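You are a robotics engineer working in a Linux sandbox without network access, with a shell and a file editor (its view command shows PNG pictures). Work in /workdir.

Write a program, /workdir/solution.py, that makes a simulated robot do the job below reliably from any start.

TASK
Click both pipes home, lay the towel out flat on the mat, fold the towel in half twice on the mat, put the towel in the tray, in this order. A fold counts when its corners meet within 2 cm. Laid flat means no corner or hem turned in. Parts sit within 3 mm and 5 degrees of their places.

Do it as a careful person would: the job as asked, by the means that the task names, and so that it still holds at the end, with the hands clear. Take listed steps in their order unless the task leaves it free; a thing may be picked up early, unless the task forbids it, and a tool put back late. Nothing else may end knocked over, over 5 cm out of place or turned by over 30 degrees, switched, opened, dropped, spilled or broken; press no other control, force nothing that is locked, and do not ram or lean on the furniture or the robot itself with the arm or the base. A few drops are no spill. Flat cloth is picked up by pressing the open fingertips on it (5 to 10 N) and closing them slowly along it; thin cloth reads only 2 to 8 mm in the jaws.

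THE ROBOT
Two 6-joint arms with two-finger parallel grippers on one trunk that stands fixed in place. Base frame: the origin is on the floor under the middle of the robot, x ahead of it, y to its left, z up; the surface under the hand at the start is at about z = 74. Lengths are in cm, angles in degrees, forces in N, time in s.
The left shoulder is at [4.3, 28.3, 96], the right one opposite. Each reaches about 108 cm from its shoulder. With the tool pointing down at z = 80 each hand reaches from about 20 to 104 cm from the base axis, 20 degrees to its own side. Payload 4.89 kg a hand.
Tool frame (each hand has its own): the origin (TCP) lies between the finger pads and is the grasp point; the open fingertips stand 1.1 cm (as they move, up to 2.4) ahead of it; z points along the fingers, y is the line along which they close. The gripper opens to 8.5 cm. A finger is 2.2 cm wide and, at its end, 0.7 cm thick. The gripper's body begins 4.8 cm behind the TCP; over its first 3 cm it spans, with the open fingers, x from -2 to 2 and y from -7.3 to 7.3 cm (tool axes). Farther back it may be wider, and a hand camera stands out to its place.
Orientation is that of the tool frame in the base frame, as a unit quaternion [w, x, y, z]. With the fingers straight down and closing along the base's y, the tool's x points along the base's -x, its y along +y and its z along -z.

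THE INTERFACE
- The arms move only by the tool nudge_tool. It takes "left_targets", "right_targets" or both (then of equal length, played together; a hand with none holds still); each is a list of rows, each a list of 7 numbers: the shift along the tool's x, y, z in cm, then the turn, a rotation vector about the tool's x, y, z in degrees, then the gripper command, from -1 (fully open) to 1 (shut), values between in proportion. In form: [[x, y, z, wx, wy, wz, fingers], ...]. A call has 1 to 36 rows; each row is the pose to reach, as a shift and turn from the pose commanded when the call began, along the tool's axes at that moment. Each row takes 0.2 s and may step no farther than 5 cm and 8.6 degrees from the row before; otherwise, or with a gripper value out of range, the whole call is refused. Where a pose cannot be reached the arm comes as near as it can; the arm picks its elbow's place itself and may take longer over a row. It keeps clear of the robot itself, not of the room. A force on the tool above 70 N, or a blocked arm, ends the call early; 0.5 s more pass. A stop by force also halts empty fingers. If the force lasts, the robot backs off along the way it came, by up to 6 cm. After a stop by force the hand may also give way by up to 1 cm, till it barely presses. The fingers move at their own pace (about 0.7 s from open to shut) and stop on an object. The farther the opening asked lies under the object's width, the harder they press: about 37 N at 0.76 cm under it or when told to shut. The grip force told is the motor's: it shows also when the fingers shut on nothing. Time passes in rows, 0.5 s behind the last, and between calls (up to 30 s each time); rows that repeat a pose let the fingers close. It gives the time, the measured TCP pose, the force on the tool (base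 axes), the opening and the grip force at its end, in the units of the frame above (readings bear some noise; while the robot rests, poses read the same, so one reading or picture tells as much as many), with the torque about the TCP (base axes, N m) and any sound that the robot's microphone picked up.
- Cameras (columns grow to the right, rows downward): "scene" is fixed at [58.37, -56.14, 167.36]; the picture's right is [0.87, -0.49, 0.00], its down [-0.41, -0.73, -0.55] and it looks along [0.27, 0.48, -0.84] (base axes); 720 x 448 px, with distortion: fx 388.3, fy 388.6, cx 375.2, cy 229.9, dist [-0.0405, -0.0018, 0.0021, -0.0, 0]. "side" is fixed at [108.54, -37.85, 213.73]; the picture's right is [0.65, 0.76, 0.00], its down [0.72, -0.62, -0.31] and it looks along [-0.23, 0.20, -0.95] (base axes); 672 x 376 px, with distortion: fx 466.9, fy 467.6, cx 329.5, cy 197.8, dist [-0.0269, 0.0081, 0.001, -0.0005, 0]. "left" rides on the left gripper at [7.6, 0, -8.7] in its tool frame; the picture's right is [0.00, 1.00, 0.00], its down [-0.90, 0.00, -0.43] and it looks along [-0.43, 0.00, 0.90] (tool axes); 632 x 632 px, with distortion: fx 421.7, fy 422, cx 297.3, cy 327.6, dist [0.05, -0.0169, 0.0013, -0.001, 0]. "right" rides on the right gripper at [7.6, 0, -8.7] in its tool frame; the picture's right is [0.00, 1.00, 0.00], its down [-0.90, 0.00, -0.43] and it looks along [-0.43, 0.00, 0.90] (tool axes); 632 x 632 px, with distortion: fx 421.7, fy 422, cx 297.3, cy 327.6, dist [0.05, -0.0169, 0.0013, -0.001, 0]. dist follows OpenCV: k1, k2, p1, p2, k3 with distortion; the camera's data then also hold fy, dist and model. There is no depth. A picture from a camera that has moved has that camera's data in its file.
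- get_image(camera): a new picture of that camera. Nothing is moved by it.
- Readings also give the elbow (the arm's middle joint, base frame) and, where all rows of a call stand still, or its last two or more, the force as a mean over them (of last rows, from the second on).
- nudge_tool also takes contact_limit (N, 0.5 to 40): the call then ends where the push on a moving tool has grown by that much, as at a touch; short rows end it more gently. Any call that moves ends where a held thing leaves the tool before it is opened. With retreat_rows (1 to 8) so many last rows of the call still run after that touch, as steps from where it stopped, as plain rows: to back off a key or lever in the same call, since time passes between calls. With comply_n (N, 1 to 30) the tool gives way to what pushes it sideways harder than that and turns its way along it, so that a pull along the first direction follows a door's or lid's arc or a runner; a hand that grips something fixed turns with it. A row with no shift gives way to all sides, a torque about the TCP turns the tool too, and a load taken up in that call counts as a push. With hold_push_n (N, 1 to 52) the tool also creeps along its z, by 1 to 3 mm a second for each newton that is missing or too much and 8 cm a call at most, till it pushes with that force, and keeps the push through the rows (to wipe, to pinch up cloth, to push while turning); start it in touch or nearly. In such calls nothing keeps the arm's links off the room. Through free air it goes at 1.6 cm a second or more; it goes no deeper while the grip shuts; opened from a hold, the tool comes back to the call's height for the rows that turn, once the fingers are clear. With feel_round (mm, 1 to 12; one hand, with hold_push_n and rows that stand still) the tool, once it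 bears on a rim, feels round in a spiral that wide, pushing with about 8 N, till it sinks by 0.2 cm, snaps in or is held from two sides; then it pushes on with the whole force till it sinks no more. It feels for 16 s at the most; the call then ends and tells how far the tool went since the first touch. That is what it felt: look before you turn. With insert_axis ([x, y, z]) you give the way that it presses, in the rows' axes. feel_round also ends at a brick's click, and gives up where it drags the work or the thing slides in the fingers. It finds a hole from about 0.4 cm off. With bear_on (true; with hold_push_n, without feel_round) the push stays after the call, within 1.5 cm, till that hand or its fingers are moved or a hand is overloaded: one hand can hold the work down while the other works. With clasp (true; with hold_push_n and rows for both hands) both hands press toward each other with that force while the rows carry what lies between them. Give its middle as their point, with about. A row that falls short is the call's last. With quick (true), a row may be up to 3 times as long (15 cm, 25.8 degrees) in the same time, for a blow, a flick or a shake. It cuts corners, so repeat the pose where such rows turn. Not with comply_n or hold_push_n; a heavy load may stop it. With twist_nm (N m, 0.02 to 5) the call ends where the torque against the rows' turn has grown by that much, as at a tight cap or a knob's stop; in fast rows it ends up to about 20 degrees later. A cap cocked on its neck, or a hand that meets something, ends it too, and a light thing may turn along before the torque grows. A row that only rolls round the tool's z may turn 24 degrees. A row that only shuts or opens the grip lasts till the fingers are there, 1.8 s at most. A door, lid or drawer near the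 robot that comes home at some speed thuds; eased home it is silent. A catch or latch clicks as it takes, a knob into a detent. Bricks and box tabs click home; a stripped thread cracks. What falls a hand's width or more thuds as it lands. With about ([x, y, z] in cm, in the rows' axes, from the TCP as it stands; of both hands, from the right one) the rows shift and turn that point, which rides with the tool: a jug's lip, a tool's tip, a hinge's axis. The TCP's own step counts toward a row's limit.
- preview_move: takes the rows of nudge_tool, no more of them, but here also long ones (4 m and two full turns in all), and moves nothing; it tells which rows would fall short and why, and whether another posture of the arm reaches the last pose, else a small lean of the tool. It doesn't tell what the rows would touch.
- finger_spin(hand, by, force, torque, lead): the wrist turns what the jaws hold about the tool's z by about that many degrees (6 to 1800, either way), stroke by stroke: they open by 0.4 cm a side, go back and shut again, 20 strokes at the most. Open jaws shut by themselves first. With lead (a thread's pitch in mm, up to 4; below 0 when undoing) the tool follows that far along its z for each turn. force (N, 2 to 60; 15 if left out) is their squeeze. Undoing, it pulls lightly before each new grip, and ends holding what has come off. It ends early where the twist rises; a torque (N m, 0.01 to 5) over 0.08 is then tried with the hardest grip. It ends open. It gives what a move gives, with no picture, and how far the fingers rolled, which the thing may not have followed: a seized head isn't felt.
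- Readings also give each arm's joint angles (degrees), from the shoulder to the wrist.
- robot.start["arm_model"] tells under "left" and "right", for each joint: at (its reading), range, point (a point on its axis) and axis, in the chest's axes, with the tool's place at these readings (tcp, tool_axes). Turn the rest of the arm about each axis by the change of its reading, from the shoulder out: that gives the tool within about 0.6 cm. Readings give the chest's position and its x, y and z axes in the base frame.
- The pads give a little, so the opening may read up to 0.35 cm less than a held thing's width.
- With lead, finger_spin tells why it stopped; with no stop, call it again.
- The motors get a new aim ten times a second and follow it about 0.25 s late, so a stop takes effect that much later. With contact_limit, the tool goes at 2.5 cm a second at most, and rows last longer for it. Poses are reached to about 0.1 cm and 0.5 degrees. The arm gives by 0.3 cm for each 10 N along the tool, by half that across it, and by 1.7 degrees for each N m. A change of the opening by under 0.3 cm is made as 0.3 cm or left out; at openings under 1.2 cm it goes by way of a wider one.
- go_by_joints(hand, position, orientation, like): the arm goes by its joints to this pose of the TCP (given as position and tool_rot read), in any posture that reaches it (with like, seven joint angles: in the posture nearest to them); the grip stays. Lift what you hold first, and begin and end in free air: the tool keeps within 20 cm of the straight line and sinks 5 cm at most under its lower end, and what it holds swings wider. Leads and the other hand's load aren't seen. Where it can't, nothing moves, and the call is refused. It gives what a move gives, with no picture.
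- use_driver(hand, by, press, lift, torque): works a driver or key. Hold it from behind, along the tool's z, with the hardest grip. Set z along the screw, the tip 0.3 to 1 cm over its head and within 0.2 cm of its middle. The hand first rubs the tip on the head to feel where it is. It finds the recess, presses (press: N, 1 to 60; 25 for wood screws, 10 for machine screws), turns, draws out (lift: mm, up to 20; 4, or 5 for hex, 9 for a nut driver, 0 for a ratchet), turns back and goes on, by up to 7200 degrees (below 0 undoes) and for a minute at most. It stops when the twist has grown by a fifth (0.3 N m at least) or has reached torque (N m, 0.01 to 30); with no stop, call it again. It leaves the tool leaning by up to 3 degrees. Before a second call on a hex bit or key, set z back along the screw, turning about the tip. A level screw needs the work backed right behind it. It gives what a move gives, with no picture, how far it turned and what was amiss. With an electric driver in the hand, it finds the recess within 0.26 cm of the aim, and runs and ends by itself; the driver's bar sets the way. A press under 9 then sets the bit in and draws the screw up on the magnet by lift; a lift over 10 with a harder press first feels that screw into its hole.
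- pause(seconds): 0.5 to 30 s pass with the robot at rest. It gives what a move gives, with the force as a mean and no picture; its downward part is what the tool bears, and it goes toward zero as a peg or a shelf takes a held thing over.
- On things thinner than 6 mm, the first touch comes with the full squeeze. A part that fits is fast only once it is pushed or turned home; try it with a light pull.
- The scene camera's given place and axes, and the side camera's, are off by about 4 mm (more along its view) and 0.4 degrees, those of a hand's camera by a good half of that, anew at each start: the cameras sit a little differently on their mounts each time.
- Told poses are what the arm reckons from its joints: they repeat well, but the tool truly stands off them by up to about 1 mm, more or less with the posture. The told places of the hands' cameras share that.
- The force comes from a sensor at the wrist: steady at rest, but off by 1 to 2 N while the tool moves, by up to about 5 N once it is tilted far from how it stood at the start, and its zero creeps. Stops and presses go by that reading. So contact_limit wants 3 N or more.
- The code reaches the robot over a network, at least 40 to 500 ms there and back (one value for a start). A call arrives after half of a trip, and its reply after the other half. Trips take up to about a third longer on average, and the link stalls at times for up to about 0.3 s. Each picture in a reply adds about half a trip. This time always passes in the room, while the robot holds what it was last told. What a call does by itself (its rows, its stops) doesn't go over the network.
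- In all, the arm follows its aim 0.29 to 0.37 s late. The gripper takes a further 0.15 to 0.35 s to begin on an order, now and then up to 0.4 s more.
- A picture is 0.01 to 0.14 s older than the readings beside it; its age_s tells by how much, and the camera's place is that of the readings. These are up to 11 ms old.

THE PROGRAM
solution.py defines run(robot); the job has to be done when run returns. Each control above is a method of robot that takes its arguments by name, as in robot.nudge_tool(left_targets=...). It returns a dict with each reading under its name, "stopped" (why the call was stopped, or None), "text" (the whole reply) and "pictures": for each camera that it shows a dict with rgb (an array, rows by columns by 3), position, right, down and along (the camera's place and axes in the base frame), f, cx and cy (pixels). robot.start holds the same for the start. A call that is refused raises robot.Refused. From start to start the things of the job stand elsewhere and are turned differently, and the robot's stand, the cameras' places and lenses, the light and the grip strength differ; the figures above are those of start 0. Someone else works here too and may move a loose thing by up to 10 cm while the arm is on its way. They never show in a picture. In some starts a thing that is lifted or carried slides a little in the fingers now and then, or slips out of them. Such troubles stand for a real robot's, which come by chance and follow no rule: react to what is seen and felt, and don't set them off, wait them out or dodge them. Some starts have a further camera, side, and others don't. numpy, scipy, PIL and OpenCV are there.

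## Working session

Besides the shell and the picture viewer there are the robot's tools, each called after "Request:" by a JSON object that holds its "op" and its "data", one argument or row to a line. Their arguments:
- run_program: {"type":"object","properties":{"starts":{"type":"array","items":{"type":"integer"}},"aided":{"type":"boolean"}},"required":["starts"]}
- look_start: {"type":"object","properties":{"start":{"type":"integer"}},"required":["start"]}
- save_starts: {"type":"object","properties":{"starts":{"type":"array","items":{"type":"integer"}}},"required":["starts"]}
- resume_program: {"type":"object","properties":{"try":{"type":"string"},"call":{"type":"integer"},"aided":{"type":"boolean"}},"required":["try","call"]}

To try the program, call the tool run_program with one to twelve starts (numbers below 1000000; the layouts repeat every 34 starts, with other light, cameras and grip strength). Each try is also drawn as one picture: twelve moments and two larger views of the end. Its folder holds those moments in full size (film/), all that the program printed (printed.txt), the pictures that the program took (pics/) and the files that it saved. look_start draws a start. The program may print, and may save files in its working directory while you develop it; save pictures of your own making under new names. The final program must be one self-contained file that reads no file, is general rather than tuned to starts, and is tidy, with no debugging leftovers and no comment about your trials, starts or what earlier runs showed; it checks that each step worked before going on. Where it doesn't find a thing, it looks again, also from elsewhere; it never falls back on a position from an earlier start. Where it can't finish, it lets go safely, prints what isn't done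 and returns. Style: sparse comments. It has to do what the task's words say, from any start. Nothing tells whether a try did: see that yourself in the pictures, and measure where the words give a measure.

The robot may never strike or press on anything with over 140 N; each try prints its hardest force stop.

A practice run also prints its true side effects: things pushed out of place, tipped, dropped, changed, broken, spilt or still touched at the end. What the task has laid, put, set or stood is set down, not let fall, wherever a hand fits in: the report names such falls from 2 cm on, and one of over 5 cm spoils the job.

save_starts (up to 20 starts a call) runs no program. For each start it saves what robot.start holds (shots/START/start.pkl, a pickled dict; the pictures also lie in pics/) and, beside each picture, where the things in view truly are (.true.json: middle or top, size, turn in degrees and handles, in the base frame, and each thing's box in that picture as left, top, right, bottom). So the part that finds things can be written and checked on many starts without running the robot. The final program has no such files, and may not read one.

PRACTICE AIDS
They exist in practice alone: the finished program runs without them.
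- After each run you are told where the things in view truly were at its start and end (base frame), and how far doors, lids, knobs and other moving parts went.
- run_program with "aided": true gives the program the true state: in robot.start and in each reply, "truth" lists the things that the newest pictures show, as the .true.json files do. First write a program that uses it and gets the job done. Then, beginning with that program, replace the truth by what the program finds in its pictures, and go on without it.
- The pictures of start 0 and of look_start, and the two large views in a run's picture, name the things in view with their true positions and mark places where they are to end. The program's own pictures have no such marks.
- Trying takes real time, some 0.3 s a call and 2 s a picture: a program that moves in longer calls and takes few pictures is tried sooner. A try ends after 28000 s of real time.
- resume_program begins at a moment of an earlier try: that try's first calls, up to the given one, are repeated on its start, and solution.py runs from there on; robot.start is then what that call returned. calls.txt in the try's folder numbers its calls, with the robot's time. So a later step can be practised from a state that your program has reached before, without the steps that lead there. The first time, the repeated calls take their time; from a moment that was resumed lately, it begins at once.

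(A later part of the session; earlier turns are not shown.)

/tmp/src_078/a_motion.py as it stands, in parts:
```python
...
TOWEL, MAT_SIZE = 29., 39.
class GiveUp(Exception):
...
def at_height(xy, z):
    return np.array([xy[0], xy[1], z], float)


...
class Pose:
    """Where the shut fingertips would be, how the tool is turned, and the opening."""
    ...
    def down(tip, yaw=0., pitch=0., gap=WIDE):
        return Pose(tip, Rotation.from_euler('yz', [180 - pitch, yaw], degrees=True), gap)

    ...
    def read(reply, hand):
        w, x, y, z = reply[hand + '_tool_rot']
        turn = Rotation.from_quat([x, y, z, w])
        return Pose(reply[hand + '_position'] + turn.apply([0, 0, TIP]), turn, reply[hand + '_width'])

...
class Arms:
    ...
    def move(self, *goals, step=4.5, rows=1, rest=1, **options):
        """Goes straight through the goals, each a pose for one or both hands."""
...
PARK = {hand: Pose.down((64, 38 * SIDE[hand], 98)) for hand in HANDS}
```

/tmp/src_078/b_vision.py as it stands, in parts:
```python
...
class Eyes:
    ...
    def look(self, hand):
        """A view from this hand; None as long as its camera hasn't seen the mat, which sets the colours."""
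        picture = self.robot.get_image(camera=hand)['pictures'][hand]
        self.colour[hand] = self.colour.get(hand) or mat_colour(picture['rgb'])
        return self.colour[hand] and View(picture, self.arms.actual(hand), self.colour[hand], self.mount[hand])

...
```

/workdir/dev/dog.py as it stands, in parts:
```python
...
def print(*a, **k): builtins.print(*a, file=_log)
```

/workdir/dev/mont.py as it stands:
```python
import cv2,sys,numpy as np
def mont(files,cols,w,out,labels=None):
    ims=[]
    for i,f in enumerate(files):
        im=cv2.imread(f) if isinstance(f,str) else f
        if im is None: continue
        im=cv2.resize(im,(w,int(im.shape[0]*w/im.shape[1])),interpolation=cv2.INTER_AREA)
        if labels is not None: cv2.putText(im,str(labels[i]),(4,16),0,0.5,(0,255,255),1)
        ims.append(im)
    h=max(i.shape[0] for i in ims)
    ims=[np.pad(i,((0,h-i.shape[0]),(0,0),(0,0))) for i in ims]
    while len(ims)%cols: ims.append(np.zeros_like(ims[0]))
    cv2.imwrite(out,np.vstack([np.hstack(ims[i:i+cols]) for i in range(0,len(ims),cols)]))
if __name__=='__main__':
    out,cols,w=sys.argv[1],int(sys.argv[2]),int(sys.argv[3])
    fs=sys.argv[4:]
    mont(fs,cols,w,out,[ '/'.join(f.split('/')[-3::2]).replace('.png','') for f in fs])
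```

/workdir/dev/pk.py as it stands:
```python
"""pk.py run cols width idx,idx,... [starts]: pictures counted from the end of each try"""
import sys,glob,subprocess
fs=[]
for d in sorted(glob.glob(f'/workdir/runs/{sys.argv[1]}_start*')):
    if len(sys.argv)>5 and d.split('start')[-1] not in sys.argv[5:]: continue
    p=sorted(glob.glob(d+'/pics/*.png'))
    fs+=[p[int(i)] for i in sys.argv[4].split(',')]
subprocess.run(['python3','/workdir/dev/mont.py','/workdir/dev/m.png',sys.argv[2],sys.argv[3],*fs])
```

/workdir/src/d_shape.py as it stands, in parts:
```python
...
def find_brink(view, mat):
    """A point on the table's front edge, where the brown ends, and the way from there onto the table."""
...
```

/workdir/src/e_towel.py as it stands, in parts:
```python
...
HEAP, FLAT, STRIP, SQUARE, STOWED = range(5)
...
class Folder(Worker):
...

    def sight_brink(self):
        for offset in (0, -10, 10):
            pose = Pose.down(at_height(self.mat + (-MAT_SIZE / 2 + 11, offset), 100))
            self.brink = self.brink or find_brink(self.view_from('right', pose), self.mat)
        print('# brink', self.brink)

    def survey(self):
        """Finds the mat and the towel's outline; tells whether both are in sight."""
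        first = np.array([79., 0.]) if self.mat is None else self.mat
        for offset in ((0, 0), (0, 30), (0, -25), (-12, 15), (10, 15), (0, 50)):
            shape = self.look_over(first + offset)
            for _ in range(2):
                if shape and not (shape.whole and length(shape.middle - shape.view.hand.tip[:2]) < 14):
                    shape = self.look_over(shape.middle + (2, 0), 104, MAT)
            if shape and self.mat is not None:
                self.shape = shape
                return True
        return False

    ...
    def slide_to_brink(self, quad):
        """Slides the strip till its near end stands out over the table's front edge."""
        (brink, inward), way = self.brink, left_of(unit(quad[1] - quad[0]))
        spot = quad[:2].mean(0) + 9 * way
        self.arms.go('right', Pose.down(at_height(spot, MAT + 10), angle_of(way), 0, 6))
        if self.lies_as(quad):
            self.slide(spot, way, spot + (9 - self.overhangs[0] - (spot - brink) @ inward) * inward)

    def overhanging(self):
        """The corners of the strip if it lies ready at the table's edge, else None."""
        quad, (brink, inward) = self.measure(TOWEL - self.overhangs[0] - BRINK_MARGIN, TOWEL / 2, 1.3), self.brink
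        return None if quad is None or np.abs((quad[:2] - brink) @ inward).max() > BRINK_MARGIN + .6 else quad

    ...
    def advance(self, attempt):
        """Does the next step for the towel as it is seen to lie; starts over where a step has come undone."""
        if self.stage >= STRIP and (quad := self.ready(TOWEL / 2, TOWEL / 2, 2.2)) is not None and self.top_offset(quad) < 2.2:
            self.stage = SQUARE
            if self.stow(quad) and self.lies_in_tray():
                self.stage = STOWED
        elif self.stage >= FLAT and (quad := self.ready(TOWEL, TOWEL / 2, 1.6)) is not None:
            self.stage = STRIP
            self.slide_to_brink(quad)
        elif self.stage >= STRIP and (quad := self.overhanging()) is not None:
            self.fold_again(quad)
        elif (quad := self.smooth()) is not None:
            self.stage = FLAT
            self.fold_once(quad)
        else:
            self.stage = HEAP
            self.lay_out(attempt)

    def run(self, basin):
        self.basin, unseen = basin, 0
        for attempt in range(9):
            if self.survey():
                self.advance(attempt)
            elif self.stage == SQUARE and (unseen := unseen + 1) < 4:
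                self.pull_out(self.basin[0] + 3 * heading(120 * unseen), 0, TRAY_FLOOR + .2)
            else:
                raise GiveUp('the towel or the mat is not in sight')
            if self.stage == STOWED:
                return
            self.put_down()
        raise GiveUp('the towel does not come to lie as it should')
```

View /workdir/dev/m.png

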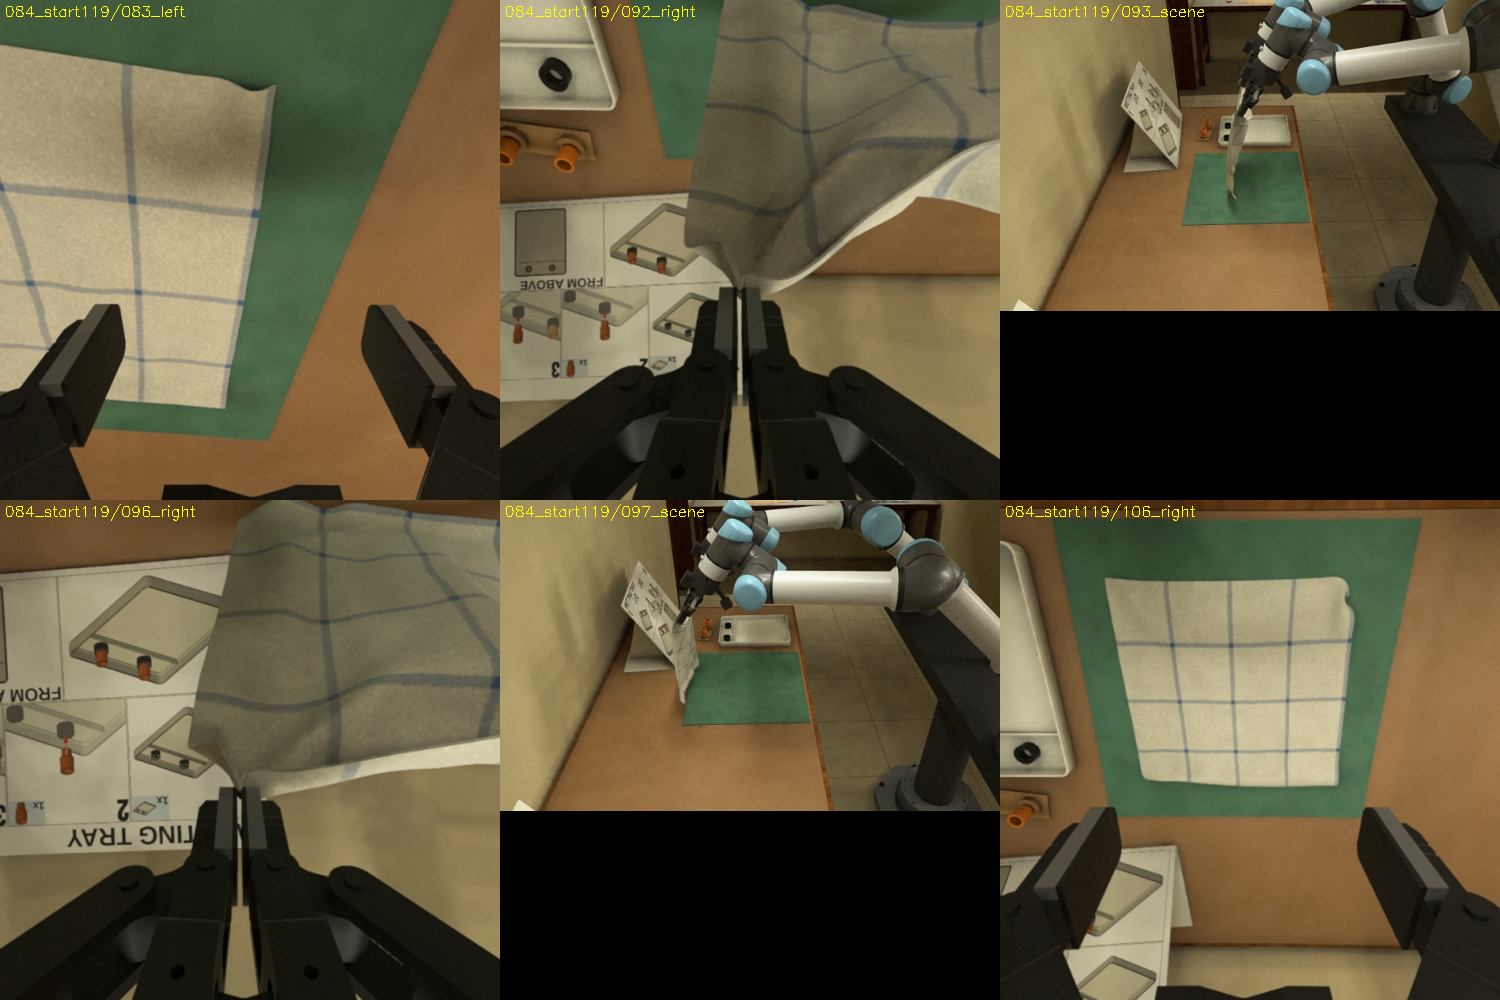

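```bash
cd /workdir; python3 - <<'E'
p='src/e_towel.py'; s=open(p).read()
old=s[s.index("    def sight_brink(self):"):s.index("    def survey(self):")]
new='''    def sight_brink(self):
        """Finds the table's front edge."""
        for offset in (0, -10, 10):
            if self.brink is None:
                pose = Pose.down(at_height(self.mat + (11 - MAT_SIZE / 2, offset), 100))
                self.arms.move({'left': PARK['left'], 'right': pose}, rest=2)
                self.brink = find_brink(self.eyes.look('right'), self.mat)
        print('# brink', self.brink)
        if self.brink is None:
            raise GiveUp('the edge of the table is not in sight')

'''
s=s.replace(old,new)
s=s.replace('''        """Slides the strip till its near end stands out over the table's front edge."""
''','''        """Slides the strip till its near end stands out over the table's front edge."""
        self.sight_brink()
''')
s=s.replace("elif self.stage >= STRIP and (quad := self.overhanging()) is not None:","elif self.stage >= STRIP and self.brink and (quad := self.overhanging()) is not None:")
s=s.replace("for attempt in range(9):","for attempt in range(10):")
open(p,'w').write(s)
E
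dev/b.sh dev/none.py 2400
```

```text
(no output)
```

Request:
{"op": "run_program", "data": {
  "starts": [112,113,114,115,116,117,118,119,120,121,122,123],
  "aided": true
}}

```text
start 112: the program ran to its end; ended at 305 s after 147 calls; force stops 0; side effects: none; picture: runs/085_start112/film.png
truly, at the start (base frame, cm): overflow pipe middle [95.1, -25.3, 76.6], turned -178.0 degrees; overflow pipe middle [95.3, -32.3, 76.6], turned -178.0 degrees; towel middle [77.6, 34.7, 75.7], its own corners [[74.4, 43.0, 74.1], [81.9, 38.4, 74.1], [79.9, 20.9, 74.5], [66.4, 36.3, 74.2]], 32% lying open; mat top [79.0, 1.7, 74.3], turned -90.0 degrees; wet tray top [73.1, -32.8, 74.4], turned -90.0 degrees; tray middle [76.0, -32.8, 75.4], turned -90.0 degrees; pipe holder middle [95.2, -28.8, 74.8], turned -88.0 degrees
truly, at the end (base frame, cm): overflow pipe middle [86.9, -27.7, 76.4], turned -177.0 degrees; overflow pipe middle [86.9, -37.7, 76.4], turned -177.0 degrees; towel middle [73.7, -33.4, 74.9], its own corners [[80.5, -40.6, 74.6], [80.3, -40.5, 74.8], [80.0, -40.5, 75.0], [80.3, -40.4, 74.5]], 24% lying open; mat top [79.0, 1.7, 74.3], turned -90.0 degrees; wet tray top [73.1, -32.7, 74.4], turned -90.0 degrees; tray middle [75.9, -32.7, 75.4], turned -90.0 degrees; pipe holder middle [95.2, -28.7, 74.8], turned -88.0 degrees; leaflet middle [109.9, -33.5, 87.3], turned -92.0 degrees

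start 113: the program ran to its end; ended at 281 s after 154 calls; force stops 0; side effects: none; picture: runs/085_start113/film.png
truly, at the start (base frame, cm): overflow pipe middle [95.5, -29.3, 76.6], turned -178.0 degrees; overflow pipe middle [95.7, -36.3, 76.6], turned -178.0 degrees; towel middle [77.6, 34.7, 75.7], its own corners [[74.4, 43.0, 74.1], [81.9, 38.4, 74.1], [79.9, 20.9, 74.5], [66.4, 36.3, 74.2]], 32% lying open; mat top [79.0, 1.7, 74.3], turned -90.0 degrees; wet tray top [73.1, -32.8, 74.4], turned -90.0 degrees; tray middle [76.0, -32.8, 75.4], turned -90.0 degrees; pipe holder middle [95.6, -32.8, 74.8], turned -88.0 degrees
truly, at the end (base frame, cm): overflow pipe middle [87.2, -27.8, 76.4], turned -178.0 degrees; overflow pipe middle [87.2, -37.8, 76.4], turned -178.0 degrees; towel middle [73.8, -33.2, 75.0], its own corners [[80.6, -40.1, 74.6], [80.1, -40.2, 74.7], [80.0, -40.4, 75.3], [79.7, -40.2, 74.5]], 24% lying open; mat top [79.0, 1.7, 74.3], turned -90.0 degrees; wet tray top [73.3, -32.8, 74.4], turned -90.0 degrees; tray middle [76.2, -32.8, 75.4], turned -90.0 degrees; pipe holder middle [95.6, -32.8, 74.8], turned -88.0 degrees

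start 114: the program ran to its end; ended at 281 s after 147 calls; force stops 0; side effects: none; picture: runs/085_start114/film.png
truly, at the start (base frame, cm): overflow pipe middle [97.0, -29.5, 76.6], turned 169.0 degrees; overflow pipe middle [95.6, -36.4, 76.6], turned 169.0 degrees; towel middle [77.6, 34.7, 75.7], its own corners [[74.4, 43.0, 74.1], [81.9, 38.4, 74.1], [79.9, 20.9, 74.5], [66.4, 36.4, 74.2]], 32% lying open; mat top [79.0, 1.7, 74.3], turned -90.0 degrees; wet tray top [73.2, -32.8, 74.4], turned -90.0 degrees; tray middle [76.0, -32.8, 75.4], turned -90.0 degrees
truly, at the end (base frame, cm): overflow pipe middle [87.1, -27.9, 76.4], turned 169.0 degrees; overflow pipe middle [87.1, -37.9, 76.4], turned 169.0 degrees; towel middle [73.3, -33.3, 75.0], its own corners [[80.9, -38.4, 75.9], [79.7, -39.6, 75.1], [79.4, -39.8, 75.8], [80.4, -40.1, 74.5]], 25% lying open; mat top [79.0, 1.7, 74.3], turned -90.0 degrees; wet tray top [73.3, -32.8, 74.4], turned -90.0 degrees; tray middle [76.1, -32.8, 75.4], turned -90.0 degrees; pipe holder middle [96.3, -33.0, 74.8], turned -101.0 degrees

start 115: the program ran to its end; ended at 275 s after 146 calls; force stops 0; side effects: none; picture: runs/085_start115/film.png
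truly, at the start (base frame, cm): overflow pipe middle [95.4, -29.6, 76.6], turned 176.0 degrees; overflow pipe middle [94.9, -36.5, 76.6], turned 176.0 degrees; towel middle [77.6, 34.7, 75.7], its own corners [[74.4, 43.0, 74.1], [81.9, 38.4, 74.1], [79.9, 20.9, 74.5], [66.4, 36.4, 74.2]], 32% lying open; mat top [79.0, 1.7, 74.3], turned -90.0 degrees; wet tray top [73.2, -32.8, 74.4], turned -90.0 degrees; tray middle [76.0, -32.8, 75.4], turned -90.0 degrees
truly, at the end (base frame, cm): overflow pipe middle [87.0, -27.8, 76.4], turned 176.0 degrees; overflow pipe middle [87.1, -37.8, 76.4], turned 175.0 degrees; towel middle [73.6, -33.2, 74.9], its own corners [[80.9, -39.9, 74.6], [80.5, -40.1, 74.7], [79.9, -40.4, 74.9], [80.5, -39.7, 74.5]], 26% lying open; mat top [79.0, 1.7, 74.3], turned -90.0 degrees; wet tray top [73.2, -32.8, 74.4], turned -90.0 degrees; tray middle [76.1, -32.8, 75.4], turned -90.0 degrees; pipe holder middle [95.2, -33.1, 74.8], turned -94.0 degrees; leaflet middle [113.6, -30.5, 87.3], turned -98.0 degrees

start 116: the program ran to its end; ended at 317 s after 147 calls; force stops 0; side effects: none; picture: runs/085_start116/film.png
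truly, at the start (base frame, cm): overflow pipe middle [96.2, -23.7, 76.6], turned 178.0 degrees; overflow pipe middle [96.0, -30.7, 76.6], turned 178.0 degrees; towel middle [77.6, 34.7, 75.7], its own corners [[74.4, 43.0, 74.1], [81.9, 38.4, 74.1], [79.9, 20.9, 74.5], [66.4, 36.3, 74.2]], 32% lying open; mat top [79.0, 1.7, 74.3], turned -90.0 degrees; wet tray top [73.1, -32.8, 74.4], turned -90.0 degrees
truly, at the end (base frame, cm): overflow pipe middle [86.9, -28.1, 76.4], turned 178.0 degrees; overflow pipe middle [86.8, -38.1, 76.4], turned 178.0 degrees; towel middle [73.7, -33.9, 74.9], its own corners [[80.7, -41.0, 74.6], [79.8, -41.0, 74.7], [79.9, -41.2, 75.3], [80.5, -40.9, 74.5]], 25% lying open; mat top [79.0, 1.7, 74.3], turned -90.0 degrees; wet tray top [73.0, -33.0, 74.4], turned -90.0 degrees; tray middle [75.9, -33.0, 75.4], turned -90.0 degrees; pipe holder middle [96.1, -27.2, 74.8], turned -92.0 degrees

start 117: the program ran to its end; ended at 296 s after 147 calls; force stops 0; side effects: none; picture: runs/085_start117/film.png
truly, at the start (base frame, cm): overflow pipe middle [97.0, -29.0, 76.6], turned 174.0 degrees; overflow pipe middle [96.2, -36.0, 76.6], turned 174.0 degrees; towel middle [77.6, 34.7, 75.7], its own corners [[74.4, 43.0, 74.1], [81.9, 38.4, 74.1], [79.9, 20.9, 74.5], [66.4, 36.4, 74.2]], 32% lying open; mat top [79.0, 1.7, 74.3], turned -90.0 degrees; wet tray top [73.2, -32.8, 74.4], turned -90.0 degrees; tray middle [76.0, -32.8, 75.4], turned -90.0 degrees
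truly, at the end (base frame, cm): overflow pipe middle [87.0, -27.9, 76.4], turned 173.0 degrees; overflow pipe middle [87.0, -37.9, 76.4], turned 170.0 degrees; towel middle [73.1, -33.1, 74.8], its own corners [[81.0, -38.9, 74.7], [79.9, -40.3, 74.5], [79.6, -40.3, 74.7], [80.9, -38.9, 74.5]], 26% lying open; mat top [79.0, 1.7, 74.3], turned -90.0 degrees; wet tray top [73.2, -32.8, 74.4], turned -90.0 degrees; tray middle [76.0, -32.9, 75.4], turned -90.0 degrees; pipe holder middle [96.6, -32.5, 74.8], turned -96.0 degrees; leaflet middle [110.9, -22.9, 87.3], turned -90.0 degrees

start 118: the program ran to its end; ended at 275 s after 151 calls; force stops 0; side effects: none; picture: runs/085_start118/film.png
truly, at the start (base frame, cm): overflow pipe middle [96.6, -27.7, 76.6], turned 171.0 degrees; overflow pipe middle [95.5, -34.6, 76.6], turned 171.0 degrees; towel middle [77.6, 34.7, 75.7], its own corners [[74.4, 43.0, 74.1], [81.9, 38.4, 74.1], [79.9, 20.9, 74.5], [66.4, 36.3, 74.2]], 32% lying open; mat top [79.0, 1.7, 74.3], turned -90.0 degrees; wet tray top [73.1, -32.8, 74.4], turned -90.0 degrees
truly, at the end (base frame, cm): overflow pipe middle [87.0, -28.0, 76.4], turned 170.0 degrees; overflow pipe middle [86.9, -38.0, 76.4], turned 170.0 degrees; towel middle [73.5, -33.6, 75.1], its own corners [[79.7, -40.6, 74.5], [79.3, -40.7, 74.8], [79.4, -41.0, 75.4], [79.6, -40.2, 74.5]], 25% lying open; mat top [79.0, 1.7, 74.3], turned -90.0 degrees; wet tray top [73.1, -32.9, 74.4], turned -90.0 degrees; tray middle [76.0, -33.0, 75.4], turned -90.0 degrees; pipe holder middle [96.0, -31.5, 74.8], turned -100.0 degrees; leaflet middle [111.5, -22.7, 87.3], turned -92.0 degrees

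start 119: the program ran to its end; ended at 273 s after 129 calls; force stops 0; side effects: none; picture: runs/085_start119/film.png
truly, at the start (base frame, cm): overflow pipe middle [96.2, -29.9, 76.6], turned 172.0 degrees; overflow pipe middle [95.2, -36.9, 76.6], turned 172.0 degrees; towel middle [77.6, 34.7, 75.7], its own corners [[74.4, 43.0, 74.1], [81.9, 38.4, 74.1], [79.9, 20.9, 74.5], [66.4, 36.3, 74.2]], 32% lying open; mat top [79.0, 1.7, 74.3], turned -90.0 degrees; wet tray top [73.1, -32.8, 74.4], turned -90.0 degrees; tray middle [76.0, -32.8, 75.4], turned -90.0 degrees; pipe holder middle [95.7, -33.4, 74.8], turned -98.0 degrees
truly, at the end (base frame, cm): overflow pipe middle [86.9, -27.7, 76.4], turned 172.0 degrees; overflow pipe middle [87.0, -37.7, 76.4], turned 171.0 degrees; towel middle [78.3, 1.1, 74.7], its own corners [[89.3, -13.8, 75.2], [67.1, -8.1, 74.4], [64.5, 15.8, 74.5], [92.5, 15.0, 74.4]], 88% lying open; mat top [79.0, 1.7, 74.3], turned -90.0 degrees; wet tray top [73.1, -32.7, 74.4], turned -90.0 degrees
Stopped: no recovery yet. Not done: lay the towel out flat, fold it twice, put it in the tray.

start 120: the program ran to its end; ended at 310 s after 149 calls; force stops 0; side effects: none; picture: runs/085_start120/film.png
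truly, at the start (base frame, cm): overflow pipe middle [97.2, -28.2, 76.6], turned 176.0 degrees; overflow pipe middle [96.7, -35.2, 76.6], turned 176.0 degrees; towel middle [77.6, 34.7, 75.7], its own corners [[74.4, 43.0, 74.1], [81.9, 38.4, 74.1], [79.9, 20.9, 74.5], [66.4, 36.3, 74.2]], 32% lying open; mat top [79.0, 1.7, 74.3], turned -90.0 degrees; wet tray top [73.1, -32.8, 74.4], turned -90.0 degrees
truly, at the end (base frame, cm): overflow pipe middle [86.8, -28.7, 76.4], turned 176.0 degrees; overflow pipe middle [86.6, -38.7, 76.4], turned 176.0 degrees; towel middle [73.2, -34.0, 75.1], its own corners [[79.9, -40.8, 74.7], [78.9, -40.8, 75.0], [79.0, -41.2, 76.3], [80.1, -40.8, 74.5]], 25% lying open; mat top [79.0, 1.7, 74.3], turned -90.0 degrees; wet tray top [72.9, -33.4, 74.4], turned -91.0 degrees; tray middle [75.7, -33.5, 75.4], turned -91.0 degrees; pipe holder middle [97.0, -31.7, 74.8], turned -94.0 degrees; leaflet middle [112.6, -27.4, 87.3], turned -95.0 degrees

start 121: the program ran to its end; ended at 293 s after 148 calls; force stops 0; side effects: none; picture: runs/085_start121/film.png
truly, at the start (base frame, cm): overflow pipe middle [94.8, -23.2, 76.6], turned -174.0 degrees; overflow pipe middle [95.6, -30.2, 76.6], turned -174.0 degrees; towel middle [77.6, 34.7, 75.7], its own corners [[74.4, 43.0, 74.1], [81.9, 38.4, 74.1], [79.9, 20.9, 74.5], [66.4, 36.3, 74.2]], 32% lying open; mat top [79.0, 1.7, 74.3], turned -90.0 degrees; wet tray top [73.1, -32.8, 74.4], turned -90.0 degrees
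truly, at the end (base frame, cm): overflow pipe middle [87.0, -28.0, 76.4], turned -173.0 degrees; overflow pipe middle [87.0, -38.0, 76.4], turned -174.0 degrees; towel middle [73.6, -33.4, 74.9], its own corners [[80.8, -39.9, 74.6], [79.7, -40.8, 74.5], [79.3, -40.9, 74.8], [80.6, -39.8, 74.5]], 26% lying open; mat top [79.0, 1.7, 74.3], turned -90.0 degrees; wet tray top [73.1, -32.9, 74.4], turned -90.0 degrees; tray middle [76.0, -32.9, 75.4], turned -90.0 degrees; pipe holder middle [95.2, -26.7, 74.8], turned -84.0 degrees

start 122: the program ran to its end; ended at 284 s after 147 calls; force stops 0; side effects: none; picture: runs/085_start122/film.png
truly, at the start (base frame, cm): overflow pipe middle [95.2, -25.3, 76.6], turned -160.0 degrees; overflow pipe middle [97.6, -31.9, 76.6], turned -160.0 degrees; towel middle [77.6, 34.7, 75.7], its own corners [[74.4, 43.0, 74.1], [81.9, 38.4, 74.1], [79.9, 20.9, 74.5], [66.4, 36.3, 74.2]], 32% lying open; mat top [79.0, 1.7, 74.3], turned -90.0 degrees; wet tray top [73.1, -32.8, 74.4], turned -90.0 degrees; tray middle [76.0, -32.8, 75.4], turned -90.0 degrees; pipe holder middle [96.4, -28.6, 74.8], turned -70.0 degrees
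truly, at the end (base frame, cm): overflow pipe middle [86.9, -27.8, 76.4], turned -160.0 degrees; overflow pipe middle [86.9, -37.8, 76.4], turned -160.0 degrees; towel middle [73.4, -33.5, 75.0], its own corners [[80.6, -40.2, 74.6], [79.4, -40.6, 74.6], [79.8, -40.7, 75.2], [80.3, -40.1, 74.5]], 26% lying open; mat top [79.0, 1.7, 74.3], turned -90.0 degrees; wet tray top [73.0, -32.8, 74.4], turned -90.0 degrees; tray middle [75.9, -32.8, 75.4], turned -90.0 degrees; pipe holder middle [96.4, -28.6, 74.8], turned -70.0 degrees

start 123: the program ran to its end; ended at 313 s after 149 calls; force stops 0; side effects: none; picture: runs/085_start123/film.png
truly, at the start (base frame, cm): overflow pipe middle [96.7, -26.7, 76.6], turned 170.0 degrees; overflow pipe middle [95.5, -33.6, 76.6], turned 170.0 degrees; towel middle [77.6, 34.7, 75.7], its own corners [[74.4, 43.0, 74.1], [81.9, 38.4, 74.1], [79.9, 20.9, 74.5], [66.4, 36.3, 74.2]], 32% lying open; mat top [79.0, 1.7, 74.3], turned -90.0 degrees; wet tray top [73.1, -32.8, 74.4], turned -90.0 degrees; tray middle [76.0, -32.8, 75.4], turned -90.0 degrees; pipe holder middle [96.1, -30.2, 74.8], turned -100.0 degrees
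truly, at the end (base frame, cm): overflow pipe middle [87.0, -27.7, 76.4], turned 170.0 degrees; overflow pipe middle [87.0, -37.7, 76.4], turned 170.0 degrees; towel middle [73.8, -33.4, 74.9], its own corners [[80.7, -40.6, 74.7], [79.7, -40.6, 74.7], [79.5, -40.7, 75.1], [80.4, -40.6, 74.5]], 25% lying open; mat top [79.0, 1.7, 74.3], turned -90.0 degrees; wet tray top [73.2, -32.8, 74.4], turned -90.0 degrees; tray middle [76.0, -32.7, 75.4], turned -90.0 degrees; pipe holder middle [96.1, -30.2, 74.8], turned -100.0 degrees
```

```bash
cd /workdir; python3 dev/s2.py 085; python3 dev/s.py 085 | cut -c1-700; python3 dev/pk.py 085 4 400 -1
```

```text
112 pre [0.0 0.3] droop 0.3/0.6 w0.26/0.29 grip [ 0.1  0.2 -0.2] e-0.0@11.4 SQ 0.8 L 14.3 [ 0.1 -0.3  0.4] [-0.1 -0.2  0.5] [-0.3 -0.2  0.7] st[0.4 0.2] top [-0.3 -0.2] -2 1.0 w0.77 grip [-0.4  0.1  0.7]
113 pre [-0.6  0.2] droop -0.5/0.3 w0.27/0.27 grip [-0.1  0.0 -0.1] e0.05@11.4 SQ 0.9 L 14.3 [ 0.2 -0.2  0.5] [-0.3 -0.3  0.6] [-0.3 -0.4  0.7] st[0.4 0.2] top [-0.2 -0.4] 0 1.0 w0.85 grip [-0.2 -0.1  0.1]
114 pre [0.1 0.4] droop -0.2/0.4 w0.28/0.28 grip [ 0.2  0.1 -0.1] e-0.75@11.4 SQ 1.6 L 14.8 [-0.1 -0.4  0.6] [-1.2 -0.4  0.5] [-1.4 -0.4  0.7] st[0.3 0.2] top [-0.8 -0.3] -2 1.0 w0.84 grip [-0.1  0.0  0.3]
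115 pre [-0.3  0.3] droop -0.3/0.3 w0.23/0.23 grip [ 0.3  0.0 -0.2] e0.0@11.4 SQ 1.1 L 14.7 [ 0.2 -0.4  0.4] [ 0.0 -0.3  0.6] [-0.7 -0.6  0.6] st[0.5 0.2] top [-0.5 -0.2] 0 1.0 w0.74 grip [-0.6 -0.1  0.0]
116 pre [-0.4 -0.2] droop -0.3/1.0 w0.27/0.27 grip [-0.2  0.0  0.0] e-0.5@11.4 SQ 1.2 L 14.8 [-0.1 -0.4  0.6] [-0.9 -0.5  0.5] [-0.8 -0.7  0.6] st[0.4 0.2] top [-0.4 -0.2] -2 1.0 w0.71 grip [-0.2 -0.2  0.4]
117 pre [-0.2  0.3] droop 0.1/0.5 w0.24/0.29 grip [-0.1  0.2 -0.1] e-0.5@11.4 SQ 1.3 L 14.7 [ 0.1 -0.3  0.4] [-0.9 -0.7  0.3] [-1.0 -0.7  0.5] st[0.4 0.2] top [-0.5 -0.2] 0 1.0 w0.72 grip [0.0 0.2 0.3]
118 pre [-0.4  0.1] droop 0.1/0.4 w0.24/0.24 grip [-0.4 -0.1  0.0] e-0.35@11.4 SQ 0.8 L 14.6 [-0.1 -0.2  0.3] [-0.7  0.0  0.4] [-0.5 -0.1  0.5] st[0.2 0.1] top [-0.5 -0.1] -2 1.0 w0.88 grip [ 0.0 -0.2  0.1]
119 lay out 1 pairs 1 area 820 lay out 2 pairs 3 area 749 NOT ARRIVED 262.3 None {'left': [-27.3, 28.4, 13.9]} NOT ARRIVED 267.3 None {'right': [0.0, -1.6, -3.8]}
120 pre [0.0 0.2] droop 0.1/0.4 w0.27/0.24 grip [ 0.2 -0.1 -0.2] e-0.7@11.4 SQ 1.4 L 14.8 [-0.1 -0.2  0.3] [-0.9  0.1  0.3] [-1.3  0.0  0.4] st[0.4 0.2] top [-0.8 -0.4] -4 1.0 w0.89 grip [-0.3 -0.1  0.3]
121 pre [-0.1  0.2] droop 0.3/0.7 w0.24/0.24 grip [ 0.2  0.0 -0.2] e-0.73@11.4 SQ 1.2 L 14.8 [-0.1 -0.4  0.4] [-0.8 -0.5  0.3] [-1.0 -0.4  0.5] st[0.4 0.2] top [-0.5 -0.1] -4 1.0 w0.71 grip [-0.3  0.1  0.4]
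122 pre [-0.5  0.2] droop 0.1/0.6 w0.24/0.24 grip [ 0.0  0.1 -0.1] e-0.5@11.4 SQ 0.9 L 14.6 [ 0.2 -0.2  0.5] [-0.7 -0.4  0.4] [-0.5 -0.4  0.5] st[0.3 0.2] top [-0.5 -0.2] -4 1.0 w0.72 grip [0.2 0.0 0.3]
123 NOT ARRIVED 211.0 None {'left': [-0.0, -1.7, -1.7], 'right': [-0.1, -0.0, 0.1]} pre [-0.4  0.1] droop -0.4/0.4 w0.25/0.25 grip [-0.1  0.0 -0.1] e-0.5@11.4 SQ 0.9 L 14.5 [ 0.1 -0.2  0.3] [-0.8 -0.3  0.3] [-0.8 -0.3  0.4] st[0.4 0.2] top [-0.5 -0.1] 4 1.0 w0.76 grip [-0.1  0.0  0.2]
112 heap # lay out 0 pairs 1 area 279 w0.16 w0.19/0.16 span 23.3 flat(d2.5 s0.7 0.5) flat(d0.6 s0.4 0.3) w0.26/0.26 strip(0.4,0.6 dx0.0 dy0.3) # brink (array([57.64865112,  2.36080027]), array([ 0.9999994 , -0.00111218])) strip(0.4,0.6 dx0.1 dy0.3) w0.26/0.29 # shift [-0.3 -0.3 -0.2 -0.2 -0.2 -0.2 -0.1 -0.1 -0. ] # shift [0.2 0.2 0.1 0.1 0.1 0.1] # shift [-0.1 -0.  -0.1 -0. ] # shift [ 0.3  0.2  0.1  0.  -0.  -0.1] # line [-0.1  0.   0.  -0.  -0.  -0.1] # excess -0.0 radius 11.4 back 11.4 sq(max0.8 0.1,-0.3 -0.1,-0.2 -0.3,-0.2) # top [-0.3 -0.2] -2 1.0 # basin [ 73.2 -33.    1.5] w0.77 # basin [ 73.1 -32.7   0.4] # in tray [0.5 0.7] 1.0 END(max0.6)
113 heap # lay out 0 pairs 1 area 278 w0.2 w0.2/0.2 span 22.3 flat(d2.9 s1.4 0.4) flat(d0.9 s0.5 0.2) w0.24/0.24 strip(0.7,0.6 dx-0.6 dy0.2) # brink (array([ 5.77893257e+01, -3.00102239e-03]), array([0.99999875, 0.00156339])) strip(1.0,0.6 dx-0.6 dy0.3) w0.27/0.27 # shift [-0.4 -0.3 -0.3 -0.3 -0.3 -0.3 -0.2 -0.1 -0.1] # shift [0.2 0.2 0.2 0.1 0.1 0.1] # shift [-0.3 -0.2 -0.2 -0.2] # shift [ 0.   0.  -0.1 -0.1 -0.1 -0.3] # line [0.  0.1 0.1 0.  0. ] # excess 0.05 radius 11.4 back 11.4 sq(max0.9 0.2,-0.2 -0.3,-0.3 -0.3,-0.4) # top [-0.2 -0.4] 0 1.0 # basin [ 73.3 -33.1   1.3] w0.85 # basin [ 73.3 -33.    0.3] # basin [ 73.3 -33.    0.3] # basin [ 73.3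 -33.    1.2] # in tray [0.5 0.3] 1.0 END(m
114 heap # lay out 0 pairs 2 area 268 w0.2 w0.2/0.2 span 23.6 flat(d2.5 s1.4 0.5) flat(d0.7 s0.5 0.3) w0.24/0.24 strip(0.5,0.9 dx0.1 dy0.4) # brink (array([57.43916702,  3.28100204]), array([0.99999809, 0.00195177])) strip(0.7,0.9 dx0.2 dy0.3) w0.28/0.28 # shift [-0.2 -0.2 -0.2 -0.2 -0.1 -0.1 -0.1 -0.  -0. ] # shift [ 0.   0.  -0.  -0.1 -0.1 -0.1] # shift [-0.   0.   0.   0.1  0. ] # shift [ 0.1  0.  -0.  -0.1 -0.1 -0.1] # line [-0.9 -0.8 -0.8 -0.8 -0.8 -0.7] # excess -0.75 radius 11.4 back 11.4 sq(max1.6 -0.1,-0.4 -1.2,-0.4 -1.4,-0.4) # top [-0.8 -0.3] -2 1.0 # basin [ 72.9 -33.    0.2] w0.84 # basin [ 72.9 -33.   -0.1] # in tray [0.3 0.6] 1.0 END(max2.3)
115 heap # lay out 0 pairs 1 area 272 w0.2 w0.31/0.2 span 22.0 flat(d2.3 s1.  0.6) flat(d0.9 s0.4 0.3) w0.23/0.23 strip(0.5,0.7 dx-0.3 dy0.3) # brink (array([57.45103836,  2.11707616]), array([0.99999827, 0.00186725])) strip(0.7,0.7 dx-0.2 dy0.4) w0.23/0.23 # shift [-0.2 -0.1 -0.  -0.  -0.   0.   0.1  0.1  0.1] # shift [ 0.  0. -0. -0. -0. -0.] # shift [-0.1 -0.1 -0.1 -0.1] # shift [-0.  -0.1 -0.1 -0.2 -0.2 -0.2] # line [-0.5 -0.4 -0.4] # excess 0.0 radius 11.4 back 11.4 sq(max1.1 0.2,-0.4 0.0,-0.3 -0.7,-0.6) # top [-0.5 -0.2] 0 1.0 # basin [ 73.1 -32.7   0.4] w0.74 # basin [ 73.1 -32.7   0.3] # in tray [0.2 0.5] 1.0 END(max1.2)
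116 heap # lay out 0 pairs 1 area 278 w0.21 w0.21/0.23 span 23.6 flat(d2.5 s0.5 0.7) flat(d1.0 s0.3 0.4) w0.23/0.23 strip(1.1,0.7 dx-0.4 dy-0.2) # brink (array([57.38619232, -1.27321243]), array([0.99999219, 0.00395257])) strip(1.3,0.8 dx0.0 dy-0.1) w0.27/0.27 # shift [-0.3 -0.2 -0.2 -0.2 -0.2 -0.2 -0.1 -0.   0. ] # shift [ 0.  -0.  -0.  -0.  -0.  -0.1] # shift [0.1 0.1 0.2 0.1] # shift [ 0.1  0.1 -0.  -0.  -0.1 -0.1] # line [-0.7 -0.6 -0.6 -0.5 -0.5 -0.5 -0.5] # excess -0.5 radius 11.4 back 11.4 sq(max1.2 -0.1,-0.4 -0.9,-0.5 -0.8,-0.7) # top [-0.4 -0.2] -2 1.0 # basin [ 72.9 -33.4   0.7] w0.71 # basin [ 72.9 -33.5   0.8] # in tray [0.3 0.6] 1.0 END(max1.1)
117 heap # lay out 0 pairs 1 area 272 w0.24 w0.19/0.24 span 22.1 flat(d2.0 s0.7 0.8) flat(d0.6 s0.4 0.4) w0.24/0.24 strip(0.4,0.4 dx-0.2 dy0.3) # brink (array([57.55308151,  1.50968361]), array([0.99999899, 0.00142379])) strip(0.6,0.4 dx-0.1 dy0.4) w0.24/0.29 # shift [-0.3 -0.3 -0.3 -0.2 -0.2 -0.1 -0.1 -0.1 -0. ] # shift [-0.1 -0.1 -0.1 -0.2 -0.2 -0.2] # shift [-0.4 -0.3 -0.3 -0.3 -0.3] # shift [ 0.1  0.  -0.1 -0.1 -0.2 -0.2] # line [-0.6 -0.5 -0.5 -0.5 -0.5 -0.6 -0.6] # excess -0.5 radius 11.4 back 11.4 sq(max1.3 0.1,-0.3 -0.9,-0.7 -1.0,-0.7) # top [-0.5 -0.2] 0 1.0 # basin [ 72.9 -32.7  -0.4] w0.72 # basin [ 72.9 -32.7  -0.5] # in tray [0.  0.5] 1.0 END(max2.0)
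118 heap # lay out 0 pairs 1 area 275 w0.24 w0.17/0.24 span 23.4 flat(d2.5 s0.5 0.2) flat(d0.6 s0.4 0.3) w0.24/0.24 strip(0.4,0.5 dx-0.4 dy0.1) # brink (array([57.76660156,  2.87240672]), array([ 0.99999756, -0.00220902])) strip(0.5,0.5 dx-0.4 dy0.1) w0.24/0.24 # shift [-0.2 -0.1 -0.1 -0.1 -0.1 -0.  -0.  -0.1 -0. ] # shift [0.2 0.1 0.1 0.1 0.1 0.1] # shift [-0.1 -0.1 -0.1 -0.1 -0.2] # shift [ 0.2  0.2  0.1 -0.  -0.1 -0.1] # line [-0.4 -0.4 -0.4 -0.3 -0.3 -0.3 -0.4] # excess -0.35 radius 11.4 back 11.4 sq(max0.8 -0.1,-0.2 -0.7,0.0 -0.5,-0.1) # top [-0.5 -0.1] -2 1.0 # basin [ 72.9 -33.2  -0.4] w0.88 # basin [ 73.  -33.4  -0.2] # basin [ 73.  -33.5   0.6] # in tray [0.3 0.6] 1.0 END(max1.2)
119 heap # lay out 0 pairs 1 area 276 w0.17 w0.17/0.17 span 23.7 flat(d6.0 s1.  0.5) # lay out 1 pairs 1 area 820 w0.23 w0.17/0.23 span 20.5 flat(d4.2 s1.7 1.7) # lay out 2 pairs 3 area 749 w0.23 NOT ARRIVED 262.3 None {'left': [-27.3, 28.4, 13.9]} NOT ARRIVED 267.3 None {'right': [0.0, -1.6, -3.8]} flat(d4.3 s1.8 1.8) # lay out 3 pairs 3 area 760 END(max38.6)
120 heap # lay out 0 pairs 1 area 278 w0.19 w0.27/0.19 span 23.3 flat(d1.4 s0.6 0.6) flat(d0.3 s0.5 0.4) w0.24/0.24 strip(0.4,0.5 dx0.0 dy0.2) # brink (array([57.58328247,  1.48379326]), array([0.99999452, 0.00330825])) strip(0.4,0.4 dx0.0 dy0.3) w0.27/0.24 # shift [-0.2 -0.2 -0.1 -0.1 -0.1 -0.1  0.   0.   0.1] # shift [0.1 0.1 0.  0.  0.  0. ] # shift [-0.1 -0.1 -0.1 -0.1] # shift [ 0.1  0.  -0.1 -0.1 -0.2 -0.2] # line [-0.9 -0.8 -0.7 -0.7 -0.7 -0.7 -0.6] # excess -0.7 radius 11.4 back 11.4 sq(max1.4 -0.1,-0.2 -0.9,0.1 -1.3,0.0) # top [-0.8 -0.4] -4 1.0 # basin [ 72.8 -33.9  -0.1] w0.89 # basin [ 72.7 -33.7  -0.9] # in tray [0.2 0.8] 0.97 END(max2.1)
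121 heap # lay out 0 pairs 1 area 276 w0.2 w0.24/0.2 span 23.3 flat(d2.4 s0.7 0.5) flat(d0.3 s0.5 0.2) w0.2/0.24 strip(0.4,0.6 dx-0.1 dy0.2) # brink (array([57.45931244,  1.71935093]), array([0.99999851, 0.00171061])) strip(0.5,0.6 dx0.1 dy0.2) w0.24/0.24 # shift [-0.2 -0.3 -0.3 -0.2 -0.2 -0.2 -0.2 -0.1 -0.1] # shift [ 0.  -0.1 -0.1 -0.1 -0.1 -0.1] # shift [0.  0.  0.  0.1] # shift [ 0.1  0.1 -0.  -0.1 -0.1 -0.2] # line [-0.9 -0.9 -0.8 -0.7 -0.7 -0.7] # excess -0.73 radius 11.4 back 11.4 sq(max1.2 -0.1,-0.4 -0.8,-0.5 -1.0,-0.4) # top [-0.5 -0.1] -4 1.0 # basin [ 73.2 -33.   -0.1] w0.71 # basin [ 73.1 -33.   -0. ] # in tray [0.2 0.7] 1.0 END(max1.8)
122 heap # lay out 0 pairs 2 area 266 w0.16 w0.16/0.16 span 23.3 flat(d2.0 s0.5 0.5) flat(d0.9 s0.4 0.4) w0.2/0.24 strip(0.5,0.5 dx-0.5 dy0.2) # brink (array([57.41451263,  1.77255249]), array([ 0.9999972 , -0.00235827])) strip(0.8,0.5 dx-0.5 dy0.3) w0.24/0.24 # shift [-0.4 -0.3 -0.3 -0.3 -0.2 -0.2 -0.2 -0.1 -0.1] # shift [0.2 0.2 0.2 0.1 0.1 0.1] # shift [0.3 0.3 0.3] # shift [ 0.1  0.1 -0.  -0.  -0.1 -0.2] # line [-0.7 -0.5 -0.5 -0.5 -0.5] # excess -0.5 radius 11.4 back 11.4 sq(max0.9 0.2,-0.2 -0.7,-0.4 -0.5,-0.4) # top [-0.5 -0.2] -4 1.0 # basin [ 73.1 -33.    0.9] w0.72 # basin [ 73.  -32.8   0.1] # in tray [0.2 0.8] 1.0 END(max1.3)
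123 heap # lay out 0 pairs 1 area 276 w0.15 w0.21/0.15 span 23.2 flat(d2.2 s0.8 0.6) flat(d0.9 s0.4 0.4) w0.25/0.25 NOT ARRIVED 211.0 None {'left': [-0.0, -1.7, -1.7], 'right': [-0.1, -0.0, 0.1]} strip(0.6,0.5 dx-0.4 dy0.1) # brink (array([57.60929489,  0.95399702]), array([0.99999315, 0.00370748])) strip(0.9,0.4 dx-0.3 dy0.3) w0.25/0.25 # shift [-0.3 -0.2 -0.2 -0.2 -0.1 -0.1 -0.   0.   0.1] # shift [0.2 0.1 0.1 0.1 0.  0. ] # shift [-0.   0.   0.1] # shift [ 0.2  0.1 -0.  -0.1 -0.2 -0.3] # line [-0.6 -0.5 -0.5 -0.5 -0.5 -0.5 -0.6] # excess -0.5 radius 11.4 back 11.4 sq(max0.9 0.1,-0.2 -0.8,-0.3 -0.8,-0.3) # top [-0.5 -0.1] 4 1.0 # basin [ 73.1 -33.    1.4] w0.76 # basin [ 73.1 -33.    1.4] 
```

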